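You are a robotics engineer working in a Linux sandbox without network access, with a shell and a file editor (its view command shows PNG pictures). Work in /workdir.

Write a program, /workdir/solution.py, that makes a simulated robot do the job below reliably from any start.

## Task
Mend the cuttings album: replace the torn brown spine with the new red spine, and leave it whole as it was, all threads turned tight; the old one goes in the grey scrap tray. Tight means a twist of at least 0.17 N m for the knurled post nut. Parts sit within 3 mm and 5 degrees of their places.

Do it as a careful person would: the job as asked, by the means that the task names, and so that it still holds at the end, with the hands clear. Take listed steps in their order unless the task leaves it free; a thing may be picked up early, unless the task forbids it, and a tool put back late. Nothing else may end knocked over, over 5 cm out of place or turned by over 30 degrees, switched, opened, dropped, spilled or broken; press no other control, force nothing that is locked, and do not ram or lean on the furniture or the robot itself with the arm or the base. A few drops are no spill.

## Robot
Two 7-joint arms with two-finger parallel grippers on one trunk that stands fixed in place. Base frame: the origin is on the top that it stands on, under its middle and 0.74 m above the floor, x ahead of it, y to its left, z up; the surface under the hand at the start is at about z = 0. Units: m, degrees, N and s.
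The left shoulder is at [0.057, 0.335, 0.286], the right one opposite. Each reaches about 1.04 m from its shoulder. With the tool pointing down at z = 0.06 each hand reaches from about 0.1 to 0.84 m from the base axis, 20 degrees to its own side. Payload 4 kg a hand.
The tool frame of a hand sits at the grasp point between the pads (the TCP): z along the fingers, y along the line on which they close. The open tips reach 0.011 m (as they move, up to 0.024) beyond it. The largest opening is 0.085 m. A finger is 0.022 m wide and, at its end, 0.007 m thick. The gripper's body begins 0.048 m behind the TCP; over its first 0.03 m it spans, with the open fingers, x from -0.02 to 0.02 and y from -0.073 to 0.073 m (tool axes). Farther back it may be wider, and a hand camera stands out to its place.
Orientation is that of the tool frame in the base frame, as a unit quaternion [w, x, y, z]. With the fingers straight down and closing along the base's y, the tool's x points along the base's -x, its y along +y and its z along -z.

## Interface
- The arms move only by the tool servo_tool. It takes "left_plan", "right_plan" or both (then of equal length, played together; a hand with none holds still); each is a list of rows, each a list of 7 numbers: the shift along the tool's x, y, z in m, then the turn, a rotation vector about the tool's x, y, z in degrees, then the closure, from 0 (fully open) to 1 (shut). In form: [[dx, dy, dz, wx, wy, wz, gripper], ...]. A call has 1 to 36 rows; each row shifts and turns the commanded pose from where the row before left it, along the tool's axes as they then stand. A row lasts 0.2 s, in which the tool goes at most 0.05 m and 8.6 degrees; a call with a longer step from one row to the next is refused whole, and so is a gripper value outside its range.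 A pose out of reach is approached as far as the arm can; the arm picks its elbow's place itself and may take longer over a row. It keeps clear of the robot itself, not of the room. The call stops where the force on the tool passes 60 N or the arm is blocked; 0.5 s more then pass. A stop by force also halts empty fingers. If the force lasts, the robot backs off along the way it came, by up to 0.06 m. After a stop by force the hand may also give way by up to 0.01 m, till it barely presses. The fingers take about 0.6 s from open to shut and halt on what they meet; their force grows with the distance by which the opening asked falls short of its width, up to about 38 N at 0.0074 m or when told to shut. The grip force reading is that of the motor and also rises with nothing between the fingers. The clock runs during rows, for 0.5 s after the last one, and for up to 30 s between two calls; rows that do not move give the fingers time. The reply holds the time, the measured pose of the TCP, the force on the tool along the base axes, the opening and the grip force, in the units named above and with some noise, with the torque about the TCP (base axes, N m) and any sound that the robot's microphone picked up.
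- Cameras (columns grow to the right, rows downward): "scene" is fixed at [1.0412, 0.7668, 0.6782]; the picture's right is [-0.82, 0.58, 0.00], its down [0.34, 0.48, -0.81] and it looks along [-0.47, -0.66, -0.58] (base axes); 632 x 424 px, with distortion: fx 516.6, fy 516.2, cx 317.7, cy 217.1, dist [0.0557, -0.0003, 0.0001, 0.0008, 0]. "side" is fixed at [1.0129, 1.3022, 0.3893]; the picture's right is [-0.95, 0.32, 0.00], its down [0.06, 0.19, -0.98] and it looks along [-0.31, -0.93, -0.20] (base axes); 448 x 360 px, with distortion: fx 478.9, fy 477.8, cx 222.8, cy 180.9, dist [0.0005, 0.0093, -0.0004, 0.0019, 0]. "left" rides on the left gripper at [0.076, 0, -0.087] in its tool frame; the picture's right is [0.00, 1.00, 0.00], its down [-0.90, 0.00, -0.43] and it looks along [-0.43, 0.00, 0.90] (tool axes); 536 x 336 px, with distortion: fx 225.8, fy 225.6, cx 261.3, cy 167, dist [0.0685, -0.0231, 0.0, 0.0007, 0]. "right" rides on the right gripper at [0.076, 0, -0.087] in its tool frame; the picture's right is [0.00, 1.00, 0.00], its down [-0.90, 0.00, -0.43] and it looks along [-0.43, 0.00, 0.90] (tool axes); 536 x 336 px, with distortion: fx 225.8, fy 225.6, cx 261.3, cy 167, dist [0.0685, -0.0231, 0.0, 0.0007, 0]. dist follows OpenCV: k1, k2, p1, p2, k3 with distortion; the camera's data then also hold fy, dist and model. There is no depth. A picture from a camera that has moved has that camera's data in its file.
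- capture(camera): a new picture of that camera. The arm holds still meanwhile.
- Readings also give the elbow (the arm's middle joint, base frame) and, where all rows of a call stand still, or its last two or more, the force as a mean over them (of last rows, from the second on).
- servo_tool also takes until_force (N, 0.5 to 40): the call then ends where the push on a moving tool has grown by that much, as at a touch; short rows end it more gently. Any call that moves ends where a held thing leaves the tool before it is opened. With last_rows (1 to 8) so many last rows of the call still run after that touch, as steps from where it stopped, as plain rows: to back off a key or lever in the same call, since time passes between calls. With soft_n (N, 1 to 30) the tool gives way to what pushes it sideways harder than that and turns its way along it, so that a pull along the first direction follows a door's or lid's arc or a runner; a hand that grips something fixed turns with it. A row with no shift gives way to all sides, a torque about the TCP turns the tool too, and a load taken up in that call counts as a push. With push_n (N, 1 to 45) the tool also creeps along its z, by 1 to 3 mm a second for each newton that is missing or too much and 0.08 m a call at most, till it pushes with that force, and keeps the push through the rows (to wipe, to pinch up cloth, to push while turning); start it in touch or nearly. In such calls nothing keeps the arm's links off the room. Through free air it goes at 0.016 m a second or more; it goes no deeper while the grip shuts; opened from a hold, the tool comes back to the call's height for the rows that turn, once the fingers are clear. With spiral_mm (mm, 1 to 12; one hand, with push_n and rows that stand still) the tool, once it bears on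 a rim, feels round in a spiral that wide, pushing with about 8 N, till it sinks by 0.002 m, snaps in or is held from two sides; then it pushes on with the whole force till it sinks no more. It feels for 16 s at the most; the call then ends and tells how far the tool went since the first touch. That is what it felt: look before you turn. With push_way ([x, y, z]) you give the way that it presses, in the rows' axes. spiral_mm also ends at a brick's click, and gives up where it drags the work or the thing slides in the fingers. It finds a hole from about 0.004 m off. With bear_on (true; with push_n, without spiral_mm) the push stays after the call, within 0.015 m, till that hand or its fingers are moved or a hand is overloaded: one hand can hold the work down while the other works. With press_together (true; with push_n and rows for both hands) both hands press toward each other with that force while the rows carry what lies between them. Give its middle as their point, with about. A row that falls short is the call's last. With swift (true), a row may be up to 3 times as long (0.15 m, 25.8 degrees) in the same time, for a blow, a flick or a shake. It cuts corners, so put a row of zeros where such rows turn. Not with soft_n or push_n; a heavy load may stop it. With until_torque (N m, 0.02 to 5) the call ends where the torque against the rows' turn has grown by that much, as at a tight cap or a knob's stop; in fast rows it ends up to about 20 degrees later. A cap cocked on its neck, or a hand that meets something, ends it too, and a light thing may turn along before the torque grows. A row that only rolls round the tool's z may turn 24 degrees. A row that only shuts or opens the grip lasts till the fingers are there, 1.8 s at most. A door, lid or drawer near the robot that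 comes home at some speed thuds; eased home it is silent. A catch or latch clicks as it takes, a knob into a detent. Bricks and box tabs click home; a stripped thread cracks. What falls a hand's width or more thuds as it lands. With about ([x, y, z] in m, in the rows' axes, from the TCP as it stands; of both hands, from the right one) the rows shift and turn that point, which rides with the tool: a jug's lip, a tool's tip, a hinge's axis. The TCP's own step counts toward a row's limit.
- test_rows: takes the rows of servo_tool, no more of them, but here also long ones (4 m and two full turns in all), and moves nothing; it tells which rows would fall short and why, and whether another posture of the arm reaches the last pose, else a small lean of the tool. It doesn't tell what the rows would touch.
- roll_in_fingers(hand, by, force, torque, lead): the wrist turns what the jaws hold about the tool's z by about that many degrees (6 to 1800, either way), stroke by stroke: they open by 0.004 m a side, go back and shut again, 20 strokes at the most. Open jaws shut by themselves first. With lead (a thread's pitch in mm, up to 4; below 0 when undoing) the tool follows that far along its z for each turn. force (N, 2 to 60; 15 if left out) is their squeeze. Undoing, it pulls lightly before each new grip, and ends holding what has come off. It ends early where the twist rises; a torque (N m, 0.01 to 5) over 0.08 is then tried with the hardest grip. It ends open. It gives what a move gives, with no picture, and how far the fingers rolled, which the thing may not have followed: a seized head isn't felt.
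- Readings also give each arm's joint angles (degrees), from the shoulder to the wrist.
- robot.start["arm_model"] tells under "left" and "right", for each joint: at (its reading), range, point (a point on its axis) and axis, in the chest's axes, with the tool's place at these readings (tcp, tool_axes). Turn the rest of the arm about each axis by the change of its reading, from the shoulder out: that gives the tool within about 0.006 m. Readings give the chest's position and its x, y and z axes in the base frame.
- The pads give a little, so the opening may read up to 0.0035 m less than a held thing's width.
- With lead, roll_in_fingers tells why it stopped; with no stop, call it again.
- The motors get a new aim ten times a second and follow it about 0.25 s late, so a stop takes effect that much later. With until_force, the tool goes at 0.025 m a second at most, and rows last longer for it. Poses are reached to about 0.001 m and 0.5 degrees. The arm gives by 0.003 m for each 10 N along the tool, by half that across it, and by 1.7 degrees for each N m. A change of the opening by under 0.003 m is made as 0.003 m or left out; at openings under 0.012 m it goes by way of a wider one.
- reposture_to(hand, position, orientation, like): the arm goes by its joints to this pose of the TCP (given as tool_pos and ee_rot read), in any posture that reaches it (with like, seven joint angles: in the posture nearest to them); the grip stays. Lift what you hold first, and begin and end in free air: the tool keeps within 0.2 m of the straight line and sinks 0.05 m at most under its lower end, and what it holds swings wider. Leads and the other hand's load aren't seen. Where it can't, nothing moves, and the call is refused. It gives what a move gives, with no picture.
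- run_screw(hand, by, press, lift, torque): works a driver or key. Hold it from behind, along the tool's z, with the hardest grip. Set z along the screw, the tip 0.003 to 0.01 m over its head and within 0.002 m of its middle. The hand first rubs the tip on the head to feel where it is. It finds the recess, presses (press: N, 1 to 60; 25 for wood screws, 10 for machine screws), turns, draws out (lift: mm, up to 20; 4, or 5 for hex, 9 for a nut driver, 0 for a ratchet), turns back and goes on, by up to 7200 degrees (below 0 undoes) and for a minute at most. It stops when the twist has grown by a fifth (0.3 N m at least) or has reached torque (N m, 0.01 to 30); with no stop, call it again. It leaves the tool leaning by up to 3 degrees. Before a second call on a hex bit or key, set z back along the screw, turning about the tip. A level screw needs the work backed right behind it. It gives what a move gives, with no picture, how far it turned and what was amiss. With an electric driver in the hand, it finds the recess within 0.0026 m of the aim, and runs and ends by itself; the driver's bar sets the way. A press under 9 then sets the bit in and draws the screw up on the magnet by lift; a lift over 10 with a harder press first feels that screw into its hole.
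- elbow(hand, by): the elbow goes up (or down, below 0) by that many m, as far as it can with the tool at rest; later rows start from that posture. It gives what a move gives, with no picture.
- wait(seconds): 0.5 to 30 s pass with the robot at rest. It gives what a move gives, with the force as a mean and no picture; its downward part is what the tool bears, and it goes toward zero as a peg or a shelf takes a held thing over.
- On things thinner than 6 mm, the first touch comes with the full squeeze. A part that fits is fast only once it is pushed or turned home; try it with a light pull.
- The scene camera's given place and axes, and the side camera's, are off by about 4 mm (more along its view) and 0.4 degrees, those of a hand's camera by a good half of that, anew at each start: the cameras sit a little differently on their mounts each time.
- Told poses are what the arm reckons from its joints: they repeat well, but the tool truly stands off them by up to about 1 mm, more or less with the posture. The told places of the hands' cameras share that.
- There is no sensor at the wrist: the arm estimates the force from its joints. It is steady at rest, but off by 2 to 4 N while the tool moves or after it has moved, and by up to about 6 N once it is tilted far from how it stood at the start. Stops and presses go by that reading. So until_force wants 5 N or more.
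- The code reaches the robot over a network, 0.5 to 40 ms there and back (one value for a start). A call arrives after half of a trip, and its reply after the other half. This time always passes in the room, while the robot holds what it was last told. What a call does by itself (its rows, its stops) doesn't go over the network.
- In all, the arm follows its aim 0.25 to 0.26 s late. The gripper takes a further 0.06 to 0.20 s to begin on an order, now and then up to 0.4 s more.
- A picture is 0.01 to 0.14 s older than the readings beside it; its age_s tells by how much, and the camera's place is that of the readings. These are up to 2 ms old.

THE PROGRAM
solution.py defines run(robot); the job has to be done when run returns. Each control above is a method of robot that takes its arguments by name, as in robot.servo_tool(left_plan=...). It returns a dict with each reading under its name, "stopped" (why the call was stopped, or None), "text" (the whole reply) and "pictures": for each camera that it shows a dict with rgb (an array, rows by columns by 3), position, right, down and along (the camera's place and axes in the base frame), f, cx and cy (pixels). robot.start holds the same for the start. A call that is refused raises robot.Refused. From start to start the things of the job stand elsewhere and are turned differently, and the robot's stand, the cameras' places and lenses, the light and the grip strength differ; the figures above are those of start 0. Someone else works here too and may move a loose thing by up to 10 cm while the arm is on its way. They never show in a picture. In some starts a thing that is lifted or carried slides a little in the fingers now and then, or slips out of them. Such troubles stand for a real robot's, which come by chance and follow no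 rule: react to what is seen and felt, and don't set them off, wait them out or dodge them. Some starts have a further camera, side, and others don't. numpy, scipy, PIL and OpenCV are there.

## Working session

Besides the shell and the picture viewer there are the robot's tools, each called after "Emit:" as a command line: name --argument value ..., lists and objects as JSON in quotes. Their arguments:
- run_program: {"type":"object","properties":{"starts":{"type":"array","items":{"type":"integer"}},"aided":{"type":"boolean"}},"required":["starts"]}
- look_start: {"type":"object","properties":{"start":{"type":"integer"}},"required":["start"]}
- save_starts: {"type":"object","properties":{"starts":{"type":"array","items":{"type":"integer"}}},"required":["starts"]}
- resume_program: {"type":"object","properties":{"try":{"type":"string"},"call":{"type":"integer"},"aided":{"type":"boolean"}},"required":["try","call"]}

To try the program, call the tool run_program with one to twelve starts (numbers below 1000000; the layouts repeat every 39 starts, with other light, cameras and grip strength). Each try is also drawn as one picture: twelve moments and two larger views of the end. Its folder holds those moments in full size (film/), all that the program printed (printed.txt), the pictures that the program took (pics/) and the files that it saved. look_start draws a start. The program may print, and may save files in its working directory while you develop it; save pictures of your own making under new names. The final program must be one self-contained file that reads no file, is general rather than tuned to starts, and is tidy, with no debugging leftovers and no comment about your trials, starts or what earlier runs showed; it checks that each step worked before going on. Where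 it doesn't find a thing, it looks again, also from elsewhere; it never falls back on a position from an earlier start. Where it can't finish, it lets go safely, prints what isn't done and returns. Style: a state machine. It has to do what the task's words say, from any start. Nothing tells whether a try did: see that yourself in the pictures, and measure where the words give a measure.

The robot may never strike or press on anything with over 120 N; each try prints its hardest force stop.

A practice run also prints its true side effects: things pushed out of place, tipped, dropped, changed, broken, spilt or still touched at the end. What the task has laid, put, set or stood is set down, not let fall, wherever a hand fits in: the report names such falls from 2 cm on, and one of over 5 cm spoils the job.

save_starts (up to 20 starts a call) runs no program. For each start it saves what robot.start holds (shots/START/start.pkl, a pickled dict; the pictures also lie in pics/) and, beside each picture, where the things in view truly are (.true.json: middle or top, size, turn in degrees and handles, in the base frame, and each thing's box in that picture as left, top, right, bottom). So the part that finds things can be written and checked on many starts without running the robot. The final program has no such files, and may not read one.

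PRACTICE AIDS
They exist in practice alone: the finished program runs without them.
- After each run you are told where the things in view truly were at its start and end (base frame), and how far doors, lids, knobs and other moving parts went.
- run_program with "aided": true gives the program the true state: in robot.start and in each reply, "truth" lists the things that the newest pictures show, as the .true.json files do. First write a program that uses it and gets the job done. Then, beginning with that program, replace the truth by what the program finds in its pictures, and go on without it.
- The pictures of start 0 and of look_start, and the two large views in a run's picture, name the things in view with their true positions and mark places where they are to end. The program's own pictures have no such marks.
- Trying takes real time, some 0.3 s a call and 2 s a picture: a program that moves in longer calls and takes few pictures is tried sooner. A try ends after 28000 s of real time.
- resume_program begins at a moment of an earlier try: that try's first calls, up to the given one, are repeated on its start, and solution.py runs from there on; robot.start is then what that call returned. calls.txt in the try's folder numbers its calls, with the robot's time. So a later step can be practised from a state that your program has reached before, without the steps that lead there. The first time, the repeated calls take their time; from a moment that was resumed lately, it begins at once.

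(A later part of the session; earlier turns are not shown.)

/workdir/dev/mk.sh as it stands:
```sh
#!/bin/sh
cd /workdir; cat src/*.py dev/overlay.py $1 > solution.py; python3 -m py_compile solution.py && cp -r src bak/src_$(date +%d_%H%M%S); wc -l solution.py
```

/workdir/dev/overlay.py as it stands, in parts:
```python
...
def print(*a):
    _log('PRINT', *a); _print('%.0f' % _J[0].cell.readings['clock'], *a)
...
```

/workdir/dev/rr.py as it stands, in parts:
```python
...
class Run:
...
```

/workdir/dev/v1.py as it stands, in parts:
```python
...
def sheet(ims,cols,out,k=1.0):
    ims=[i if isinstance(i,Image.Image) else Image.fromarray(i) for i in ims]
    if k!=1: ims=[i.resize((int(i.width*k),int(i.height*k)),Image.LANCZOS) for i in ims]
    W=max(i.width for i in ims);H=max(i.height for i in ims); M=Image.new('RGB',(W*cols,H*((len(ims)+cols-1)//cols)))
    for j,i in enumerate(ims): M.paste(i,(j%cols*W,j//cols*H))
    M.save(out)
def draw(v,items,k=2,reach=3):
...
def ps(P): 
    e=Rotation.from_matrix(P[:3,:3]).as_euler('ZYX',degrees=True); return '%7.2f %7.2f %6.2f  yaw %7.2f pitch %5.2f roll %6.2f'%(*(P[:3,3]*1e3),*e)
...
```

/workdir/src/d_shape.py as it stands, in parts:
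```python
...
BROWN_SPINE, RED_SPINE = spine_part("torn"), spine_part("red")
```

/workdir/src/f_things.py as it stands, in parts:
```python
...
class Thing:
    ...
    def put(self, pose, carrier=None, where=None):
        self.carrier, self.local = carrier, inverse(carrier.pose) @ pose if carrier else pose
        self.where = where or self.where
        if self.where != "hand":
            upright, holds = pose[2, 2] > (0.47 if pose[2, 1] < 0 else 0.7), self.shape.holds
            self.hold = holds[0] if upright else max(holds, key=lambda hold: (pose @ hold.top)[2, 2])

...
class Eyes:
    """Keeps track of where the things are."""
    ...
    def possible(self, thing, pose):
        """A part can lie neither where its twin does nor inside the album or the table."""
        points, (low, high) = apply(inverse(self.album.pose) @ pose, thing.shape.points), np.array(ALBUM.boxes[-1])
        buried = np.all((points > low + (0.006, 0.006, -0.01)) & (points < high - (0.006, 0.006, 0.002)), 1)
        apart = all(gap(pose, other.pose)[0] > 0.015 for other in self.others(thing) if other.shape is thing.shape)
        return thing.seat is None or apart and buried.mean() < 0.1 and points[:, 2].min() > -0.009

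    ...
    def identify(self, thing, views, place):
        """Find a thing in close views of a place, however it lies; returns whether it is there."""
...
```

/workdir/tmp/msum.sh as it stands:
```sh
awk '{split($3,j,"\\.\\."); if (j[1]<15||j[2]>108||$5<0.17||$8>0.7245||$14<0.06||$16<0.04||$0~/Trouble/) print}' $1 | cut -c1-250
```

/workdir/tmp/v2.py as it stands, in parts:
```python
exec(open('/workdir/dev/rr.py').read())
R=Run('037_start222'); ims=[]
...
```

```bash
cd /workdir; cat dev/lib.py; cat > tmp/t1.py <<'E'
exec(open('/workdir/dev/rr.py').read())
R=Run('047_start2020')
f=R.fit(236)
class C: pass
e=Eyes(None)
print([ (n, ps(p)) for n,p in R.rec[236][2]['others']])
oth_=R.rec[236][2]['others']
e.album.put(oth_[0][1],None,'loose'); e.tray.put(oth_[1][1],None,'loose')
for part,(n,p) in zip([*e.nuts,e.bar,e.strip,e.old],oth_[2:]): part.put(p,None,'park')
fit0=Eyes.fit
def fit(self,thing,views,guess,*a,**k):
    r=fit0(self,thing,views,guess,*a,**k); print('%.2f'%r[1],ps(guess),'->',ps(r[0]),self.possible(thing,r[0])); return r
Eyes.fit=fit
e.new.put(f['guess']); place=e.new.footprint
print(e.identify(e.new,f['views'],place), ps(e.new.pose))
sheet([draw(v,[(RED_SPINE,e.new.pose,f['others'])],2) for v in f['views']],1,'tmp/t1.png')
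E
sh dev/mk.sh; python tmp/t1.py
```

```text
import glob,pickle,sys,os
for f in sorted(glob.glob('/workdir/src/*.py')): exec(compile(open(f).read(),f,'exec'))
sys.path.insert(0,'/workdir/dev')
from truth import *
from PIL import Image,ImageDraw
np.set_printoptions(precision=4,suppress=True,linewidth=170)
def log(run): return pickle.load(open(glob.glob(f'/workdir/runs/{run}*/log.pkl')[0],'rb'))
def ortho(v,F,xr,yr,res):
    xs=np.arange(xr[0],xr[1],res); ys=np.arange(yr[1],yr[0],-res)
    P=np.stack([*np.meshgrid(xs,ys),np.zeros((len(ys),len(xs)))],-1)
    return v.sample(v.project(apply(F,P))).clip(0,255).astype(np.uint8)
def ruler(im,xr,yr,res,step=0.01):
    im=Image.fromarray(im); d=ImageDraw.Draw(im)
    for x in np.arange(np.ceil(xr[0]/step)*step,xr[1],step):
        u=(x-xr[0])/res; d.line([(u,0),(u,8)],fill='cyan'); d.text((u+2,8),'%d'%round(x*1e3),fill='cyan')
    for y in np.arange(np.ceil(yr[0]/step)*step,yr[1],step):
        u=(yr[1]-y)/res; d.line([(0,u),(8,u)],fill='cyan'); d.text((10,u-5),'%d'%round(y*1e3),fill='cyan')
    return im
def stack(ims,out,vertical=True):
    ims=[i if isinstance(i,Image.Image) else Image.fromarray(i) for i in ims]
    W=max(i.width for i in ims) if vertical else sum(i.width for i in ims); H=sum(i.height for i in ims) if vertical else max(i.height for i in ims)
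    M=Image.new('RGB',(W,H)); o=0
    for i in ims: M.paste(i,(0,o) if vertical else (o,0)); o+=i.height if vertical else i.width
    M.save(out)
def true_album(t):
    b=t['brass clamp bar']; k=t['green album block']
    p=(np.array(b['centre'])+apply(shift(*k['centre'])@spin(Z,k['yaw']),[0,-0.066,0]))/2
    return shift(*p[:2],0)@spin(Z,k['yaw'])
def true_red(s):
    th=s['tilt'] if s['centre'][2]<0.015 else -s['tilt']
    return shift(*s['centre'])@spin(Z,s['yaw'])@spin(X,-th)@shift(0,0.002,0.017)
def true_flat(t,z=0): return shift(*t['centre'][:2],z)@spin(Z,t['yaw'])
def scatter(D,ij,xr,yr,col,size=700):
    im=Image.new('RGB',(size,size),'white'); d=ImageDraw.Draw(im)
    f=lambda x,y:((x-xr[0])/(xr[1]-xr[0])*size,(yr[1]-y)/(yr[1]-yr[0])*size)
    for r,ax in((xr,0),(yr,1)):
        st=0.2 if r[1]-r[0]<3.5 else 0.5
        for g in np.arange(np.ceil(r[0]/st)*st,r[1],st):
            a,b=(f(g,yr[0]),f(g,yr[1])) if ax==0 else (f(xr[0],g),f(xr[1],g)); d.line([a,b],fill=(220,220,220)); d.text((a[0]+1,a[1]-11),'%.1f'%g,fill='black')
    for k,q in D.items():
        for p in q: u,v=f(p[ij[0]],p[ij[1]]); d.ellipse([u-1.5,v-1.5,u+1.5,v+1.5],fill=col[k])
    return im
1692 solution.py
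[('ALBUM', ' 630.43  -44.35   0.00  yaw  117.56 pitch  0.00 roll   0.00'), ('TRAY', ' 519.55 -421.34   0.00  yaw   92.42 pitch  0.00 roll   0.00'), ('NUT', ' 505.96  -13.59  42.01  yaw  117.56 pitch  0.00 roll   0.00'), ('NUT', ' 586.34 -163.32  42.00  yaw  117.56 pitch  0.00 roll   0.00'), ('BAR', ' 515.14 -104.59  39.94  yaw  117.68 pitch  0.00 roll   0.00'), ('STRIP', ' 575.48  -72.69  37.90  yaw  117.36 pitch  0.00 roll   0.00'), ('BROWN_SPINE', ' 519.38 -420.89  24.40  yaw   92.75 pitch  1.52 roll -32.89')]
0.94  569.54  261.98  41.00  yaw   96.00 pitch -0.00 roll   8.00 ->  574.01  260.96  19.54  yaw   95.82 pitch  0.03 roll  46.30 False
0.48  560.59  261.03  18.00  yaw   96.00 pitch  0.00 roll -33.00 ->  548.32  258.87  15.19  yaw   96.17 pitch -2.64 roll -49.55 False
0.39  573.52  262.39   0.00  yaw   96.00 pitch  0.00 roll 180.00 ->  572.75  240.82 -14.63  yaw   95.94 pitch -0.21 roll -171.13 False
0.30  588.44  263.96  24.00  yaw   96.00 pitch  0.00 roll  90.00 ->  584.83  264.62  42.00  yaw   95.85 pitch -0.21 roll  88.60 True
0.47  554.62  260.41  20.00  yaw   96.00 pitch  0.00 roll -90.00 ->  549.16  282.47   5.09  yaw   95.83 pitch -0.04 roll -82.49 False
0.46  573.52  262.39  41.00  yaw  -84.00 pitch  0.00 roll   8.00 ->  574.00  261.69  30.64  yaw  -83.80 pitch -0.77 roll  21.83 False
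0.82  582.47  263.33  18.00  yaw  -84.00 pitch  0.00 roll -33.00 ->  574.89  261.00  18.24  yaw  -84.17 pitch -0.03 roll -40.01 True
0.33  569.54  261.98   0.00  yaw  -84.00 pitch  0.00 roll 180.00 ->  565.74  268.64   2.10  yaw  -84.08 pitch  0.04 roll -167.73 True
0.55  554.62  260.41  24.00  yaw  -84.00 pitch  0.00 roll  90.00 ->  554.70  280.45  31.31  yaw  -83.97 pitch  0.58 roll  86.86 True
0.47  588.44  263.96  20.00  yaw  -84.00 pitch  0.00 roll -90.00 ->  585.73  262.04   1.06  yaw  -84.10 pitch  0.16 roll -96.06 False
0.27  482.58  374.90  41.00  yaw  162.00 pitch  0.00 roll   8.00 ->  472.58  379.47  34.10  yaw  164.68 pitch -0.68 roll  19.93 True
0.32  479.80  366.34  18.00  yaw  162.00 pitch  0.00 roll -33.00 ->  494.49  358.95  22.09  yaw  162.49 pitch  1.46 roll -38.98 True
0.32  483.81  378.71   0.00  yaw  162.00 pitch  0.00 roll 180.00 ->  472.05  386.03   6.10  yaw  164.27 pitch  2.85 roll 173.52 True
0.23  488.45  392.97  24.00  yaw  162.00 pitch  0.00 roll  90.00 ->  471.82  396.50  25.27  yaw  164.71 pitch  0.02 roll  91.58 True
0.46  477.94  360.64  20.00  yaw  162.00 pitch  0.00 roll -90.00 ->  496.55  354.24  23.99  yaw  164.62 pitch  0.80 roll -89.86 True
0.28  483.81  378.71  41.00  yaw  -18.00 pitch  0.00 roll   8.00 ->  476.52  380.09  30.71  yaw  -14.91 pitch  0.96 roll  -1.93 True
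0.23  486.60  387.27  18.00  yaw  -18.00 pitch  0.00 roll -33.00 ->  481.27  384.34  26.60  yaw  -18.08 pitch -2.11 roll -26.96 True
0.28  482.58  374.90   0.00  yaw  -18.00 pitch  0.00 roll 180.00 ->  467.85  382.60  -0.53  yaw  -15.65 pitch -0.77 roll -170.19 True
0.16  477.94  360.64  24.00  yaw  -18.00 pitch  0.00 roll  90.00 ->  470.53  359.86  26.32  yaw  -20.13 pitch -1.21 roll  86.01 True
0.22  488.45  392.97  20.00  yaw  -18.00 pitch  0.00 roll -90.00 ->  472.36  395.88  22.31  yaw  -15.20 pitch -1.85 roll -88.96 True
0.28  576.45  256.38  73.00  yaw   96.00 pitch -0.00 roll   8.00 ->  575.31  270.62  72.47  yaw   95.66 pitch -1.64 roll   5.47 True
0.33  567.50  255.44  50.00  yaw   96.00 pitch  0.00 roll -33.00 ->  572.15  260.11  28.87  yaw   95.07 pitch -2.33 roll -14.77 True
0.27  580.43  256.80  32.00  yaw   96.00 pitch  0.00 roll 180.00 ->  576.61  257.02  33.14  yaw   96.07 pitch  0.56 roll -175.19 True
0.28  595.34  258.37  56.00  yaw   96.00 pitch  0.00 roll  90.00 ->  588.63  272.32  56.51  yaw   96.01 pitch  0.07 roll  86.71 True
0.35  561.53  254.81  52.00  yaw   96.00 pitch  0.00 roll -90.00 ->  563.84  241.84  41.24  yaw   95.99 pitch  0.05 roll -73.24 True
0.28  580.43  256.80  73.00  yaw  -84.00 pitch  0.00 roll   8.00 ->  581.84  270.93  69.48  yaw  -84.02 pitch  0.44 roll   5.99 True
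0.28  589.38  257.74  50.00  yaw  -84.00 pitch  0.00 roll -33.00 ->  590.90  270.61  54.13  yaw  -84.66 pitch  1.50 roll -23.66 True
0.33  576.45  256.38  32.00  yaw  -84.00 pitch  0.00 roll 180.00 ->  575.76  239.07  22.15  yaw  -84.38 pitch  1.16 roll -157.98 True
0.56  561.53  254.81  56.00  yaw  -84.00 pitch  0.00 roll  90.00 ->  554.60  281.21  31.49  yaw  -83.95 pitch  0.38 roll  86.79 True
0.22  595.34  258.37  52.00  yaw  -84.00 pitch  0.00 roll -90.00 ->  594.35  248.14  39.67  yaw  -83.90 pitch -0.69 roll -89.79 True
0.09  610.01  193.49  73.00  yaw  123.00 pitch -0.00 roll   8.00 ->  617.47  177.05  65.80  yaw  122.71 pitch  2.81 roll   7.94 True
0.11  602.46  188.59  50.00  yaw  123.00 pitch  0.00 roll -33.00 ->  615.02  169.69  54.18  yaw  121.90 pitch -0.42 roll -24.37 True
0.10  613.36  195.67  32.00  yaw  123.00 pitch  0.00 roll 180.00 ->  599.46  216.02  29.39  yaw  123.34 pitch  1.38 roll -178.13 True
0.12  625.94  203.84  56.00  yaw  123.00 pitch -0.00 roll  90.00 ->  623.09  205.04  55.96  yaw  121.18 pitch -3.45 roll  91.45 True
0.06  597.43  185.32  52.00  yaw  123.00 pitch  0.00 roll -90.00 ->  609.34  167.64  51.06  yaw  122.70 pitch  0.62 roll -87.77 True
0.12  613.36  195.67  73.00  yaw  -57.00 pitch  0.00 roll   8.00 ->  610.98  201.57  69.33  yaw  -53.71 pitch -1.49 roll  -0.32 True
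0.08  620.91  200.57  50.00  yaw  -57.00 pitch  0.00 roll -33.00 ->  627.38  196.27  51.11  yaw  -58.73 pitch -0.40 roll -34.37 True
0.16  610.01  193.49  32.00  yaw  -57.00 pitch  0.00 roll 180.00 ->  603.65  197.39  27.69  yaw  -55.82 pitch  0.30 roll -177.41 True
0.15  597.43  185.32  56.00  yaw  -57.00 pitch  0.00 roll  90.00 ->  593.39  192.15  53.87  yaw  -57.17 pitch -0.91 roll  90.11 True
0.11  625.94  203.84  52.00  yaw  -57.00 pitch  0.00 roll -90.00 ->  623.79  206.17  53.14  yaw  -58.22 pitch  1.67 roll -92.91 True
0.43  572.32  265.56  56.50  yaw   96.00 pitch  9.00 roll   8.00 ->  574.57  264.11  37.43  yaw   96.73 pitch 10.23 roll  25.21 False
0.26  563.75  261.04  33.78  yaw   96.00 pitch  9.00 roll -33.00 ->  574.86  240.80  31.58  yaw   98.42 pitch  6.05 roll -15.83 True
0.52  576.97  259.60  16.00  yaw   96.00 pitch  9.00 roll 180.00 ->  568.43  260.92   7.43  yaw   95.90 pitch  0.25 roll -159.01 True
0.33  591.50  264.90  39.70  yaw   96.00 pitch  9.00 roll  90.00 ->  585.10  269.71  49.45  yaw   95.00 pitch  8.75 roll  84.29 True
0.64  557.75  260.72  35.75  yaw   96.00 pitch  9.00 roll -90.00 ->  550.57  280.90   2.42  yaw   94.90 pitch  9.16 roll -85.92 False
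0.26  573.66  252.80  56.50  yaw   96.00 pitch -9.00 roll   8.00 ->  574.94  274.69  52.91  yaw   94.07 pitch -6.84 roll  11.57 True
0.25  564.34  255.44  33.78  yaw   96.00 pitch -9.00 roll -33.00 ->  565.45  259.28  24.12  yaw   92.46 pitch -8.53 roll -32.25 False
0.46  576.97  259.60  16.00  yaw   96.00 pitch -9.00 roll 180.00 ->  569.08  261.92  -1.36  yaw   96.23 pitch -5.59 roll -166.66 False
0.35  592.28  257.43  39.70  yaw   96.00 pitch -9.00 roll  90.00 ->  586.95  256.51  44.56  yaw   96.66 pitch -7.91 roll  84.47 True
0.60  558.40  254.50  35.75  yaw   96.00 pitch -9.00 roll -90.00 ->  552.83  262.45   8.22  yaw   94.13 pitch -4.57 roll -83.32 False
0.33  577.64  253.22  56.50  yaw  -84.00 pitch  9.00 roll   8.00 ->  579.64  255.37  51.34  yaw  -85.91 pitch  8.39 roll  20.88 True
0.82  586.22  257.74  33.78  yaw  -84.00 pitch  9.00 roll -33.00 ->  574.89  261.00  18.24  yaw  -84.17 pitch -0.03 roll -40.01 True
0.27  572.99  259.18  16.00  yaw  -84.00 pitch  9.00 roll 180.00 ->  571.07  263.00  14.21  yaw  -86.87 pitch  6.94 roll -166.35 True
0.53  558.47  253.88  39.70  yaw  -84.00 pitch  9.00 roll  90.00 ->  559.18  237.41  30.52  yaw  -84.12 pitch  2.00 roll  86.88 True
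0.37  592.22  258.05  35.75  yaw  -84.00 pitch  9.00 roll -90.00 ->  584.81  285.08  13.84  yaw  -85.12 pitch  4.84 roll -91.66 False
0.44  576.30  265.97  56.50  yaw  -84.00 pitch -9.00 roll   8.00 ->  574.99  263.54  36.30  yaw  -82.23 pitch -8.10 roll  19.85 False
0.46  585.63  263.34  33.78  yaw  -84.00 pitch -9.00 roll -33.00 ->  580.13  262.71  28.31  yaw  -79.81 pitch -10.32 roll -21.78 False
0.47  572.99  259.18  16.00  yaw  -84.00 pitch -9.00 roll 180.00 ->  571.83  260.28  16.46  yaw  -84.57 pitch -1.30 roll 166.23 True
0.59  557.68  261.34  39.70  yaw  -84.00 pitch -9.00 roll  90.00 ->  554.19  283.36  29.78  yaw  -83.76 pitch -1.61 roll  86.57 True
0.41  591.56  264.28  35.75  yaw  -84.00 pitch -9.00 roll -90.00 ->  586.13  262.10   8.34  yaw  -84.54 pitch -4.10 roll -93.16 False
0.21  493.44  368.07  56.50  yaw  162.00 pitch  9.00 roll   8.00 ->  494.01  369.96  53.74  yaw  163.83 pitch  5.80 roll  30.27 True
0.27  494.08  358.40  33.78  yaw  162.00 pitch  9.00 roll -33.00 ->  496.36  357.45  25.57  yaw  163.44 pitch  8.24 roll -37.35 False
0.26  500.78  369.89  16.00  yaw  162.00 pitch  9.00 roll 180.00 ->  478.88  382.85  13.40  yaw  162.67 pitch  7.28 roll 173.29 True
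0.19  501.84  385.32  39.70  yaw  162.00 pitch  9.00 roll  90.00 ->  504.63  387.10  34.13  yaw  162.19 pitch  7.34 roll  85.70 True
0.33  491.93  352.79  35.75  yaw  162.00 pitch  9.00 roll -90.00 ->  506.06  348.24  40.06  yaw  162.26 pitch 10.08 roll -96.69 True
0.17  505.64  364.10  56.50  yaw  162.00 pitch -9.00 roll   8.00 ->  481.26  371.63  62.60  yaw  162.41 pitch -6.92 roll   9.95 True
0.42  499.44  356.66  33.78  yaw  162.00 pitch -9.00 roll -33.00 ->  495.95  354.54  36.16  yaw  165.26 pitch -8.29 roll -39.18 True
0.17  500.78  369.89  16.00  yaw  162.00 pitch -9.00 roll 180.00 ->  477.87  378.73  17.19  yaw  156.99 pitch -9.40 roll -176.51 True
0.15  508.98  383.00  39.70  yaw  162.00 pitch -9.00 roll  90.00 ->  491.24  388.33  39.81  yaw  166.09 pitch -8.56 roll  88.32 True
0.37  497.88  350.85  35.75  yaw  162.00 pitch -9.00 roll -90.00 ->  495.41  350.62  37.87  yaw  165.35 pitch -7.80 roll -90.15 True
0.20  506.88  367.91  56.50  yaw  -18.00 pitch  9.00 roll   8.00 ->  480.20  375.23  59.40  yaw  -16.84 pitch  9.29 roll   8.49 True
0.21  506.24  377.58  33.78  yaw  -18.00 pitch  9.00 roll -33.00 ->  494.09  380.38  37.02  yaw  -14.71 pitch  8.38 roll -37.41 True
0.17  499.54  366.09  16.00  yaw  -18.00 pitch  9.00 roll 180.00 ->  474.31  374.80  24.61  yaw  -19.54 pitch  9.23 roll 175.19 True
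0.38  498.48  350.66  39.70  yaw  -18.00 pitch  9.00 roll  90.00 ->  497.09  354.37  38.71  yaw  -16.83 pitch 10.77 roll  79.27 False
0.13  508.39  383.19  35.75  yaw  -18.00 pitch  9.00 roll -90.00 ->  482.85  388.69  42.76  yaw  -14.41 pitch  7.29 roll -88.88 True
0.20  494.68  371.87  56.50  yaw  -18.00 pitch -9.00 roll   8.00 ->  481.92  373.79  45.23  yaw  -18.63 pitch -8.24 roll   0.89 True
0.21  500.88  379.32  33.78  yaw  -18.00 pitch -9.00 roll -33.00 ->  479.83  382.65  32.91  yaw  -17.76 pitch -7.96 roll -24.43 True
0.17  499.54  366.09  16.00  yaw  -18.00 pitch -9.00 roll 180.00 ->  483.08  371.54  10.43  yaw  -19.88 pitch -11.31 roll -176.92 False
0.11  491.34  352.98  39.70  yaw  -18.00 pitch -9.00 roll  90.00 ->  491.09  351.95  36.79  yaw  -18.40 pitch -10.77 roll  97.96 True
0.16  502.44  385.12  35.75  yaw  -18.00 pitch -9.00 roll -90.00 ->  487.28  388.23  32.39  yaw  -17.36 pitch -9.76 roll -89.53 True
True  574.89  261.00  18.24  yaw  -84.17 pitch -0.03 roll -40.01
```

```bash
cd /workdir; sh dev/mk.sh; python dev/mock.py > tmp/mock.out 2>&1; sh tmp/msum.sh tmp/mock.out | tail -15
```

```text
1692 solution.py
19 J6 41..99 oth 0.22 t887 long 0.713 short 0.343 tw 115 base 0.27 leaf 0.03 ham 0.08 wall 0.12 nut:l nut:l bar:l str:l bro:l red:l str:l bar:l nut:l nut:l 
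23 J6 18..102 oth 0.27 t960 long 0.724 short 0.323 tw 122 base 0.30 leaf 0.02 ham 0.30 wall 0.20 nut:r nut:r bar:r str:r bro:r red:ld20 red:r str:r bar:r nut:r nut:r {'eaflet': 'FIT_SPINE'}
```

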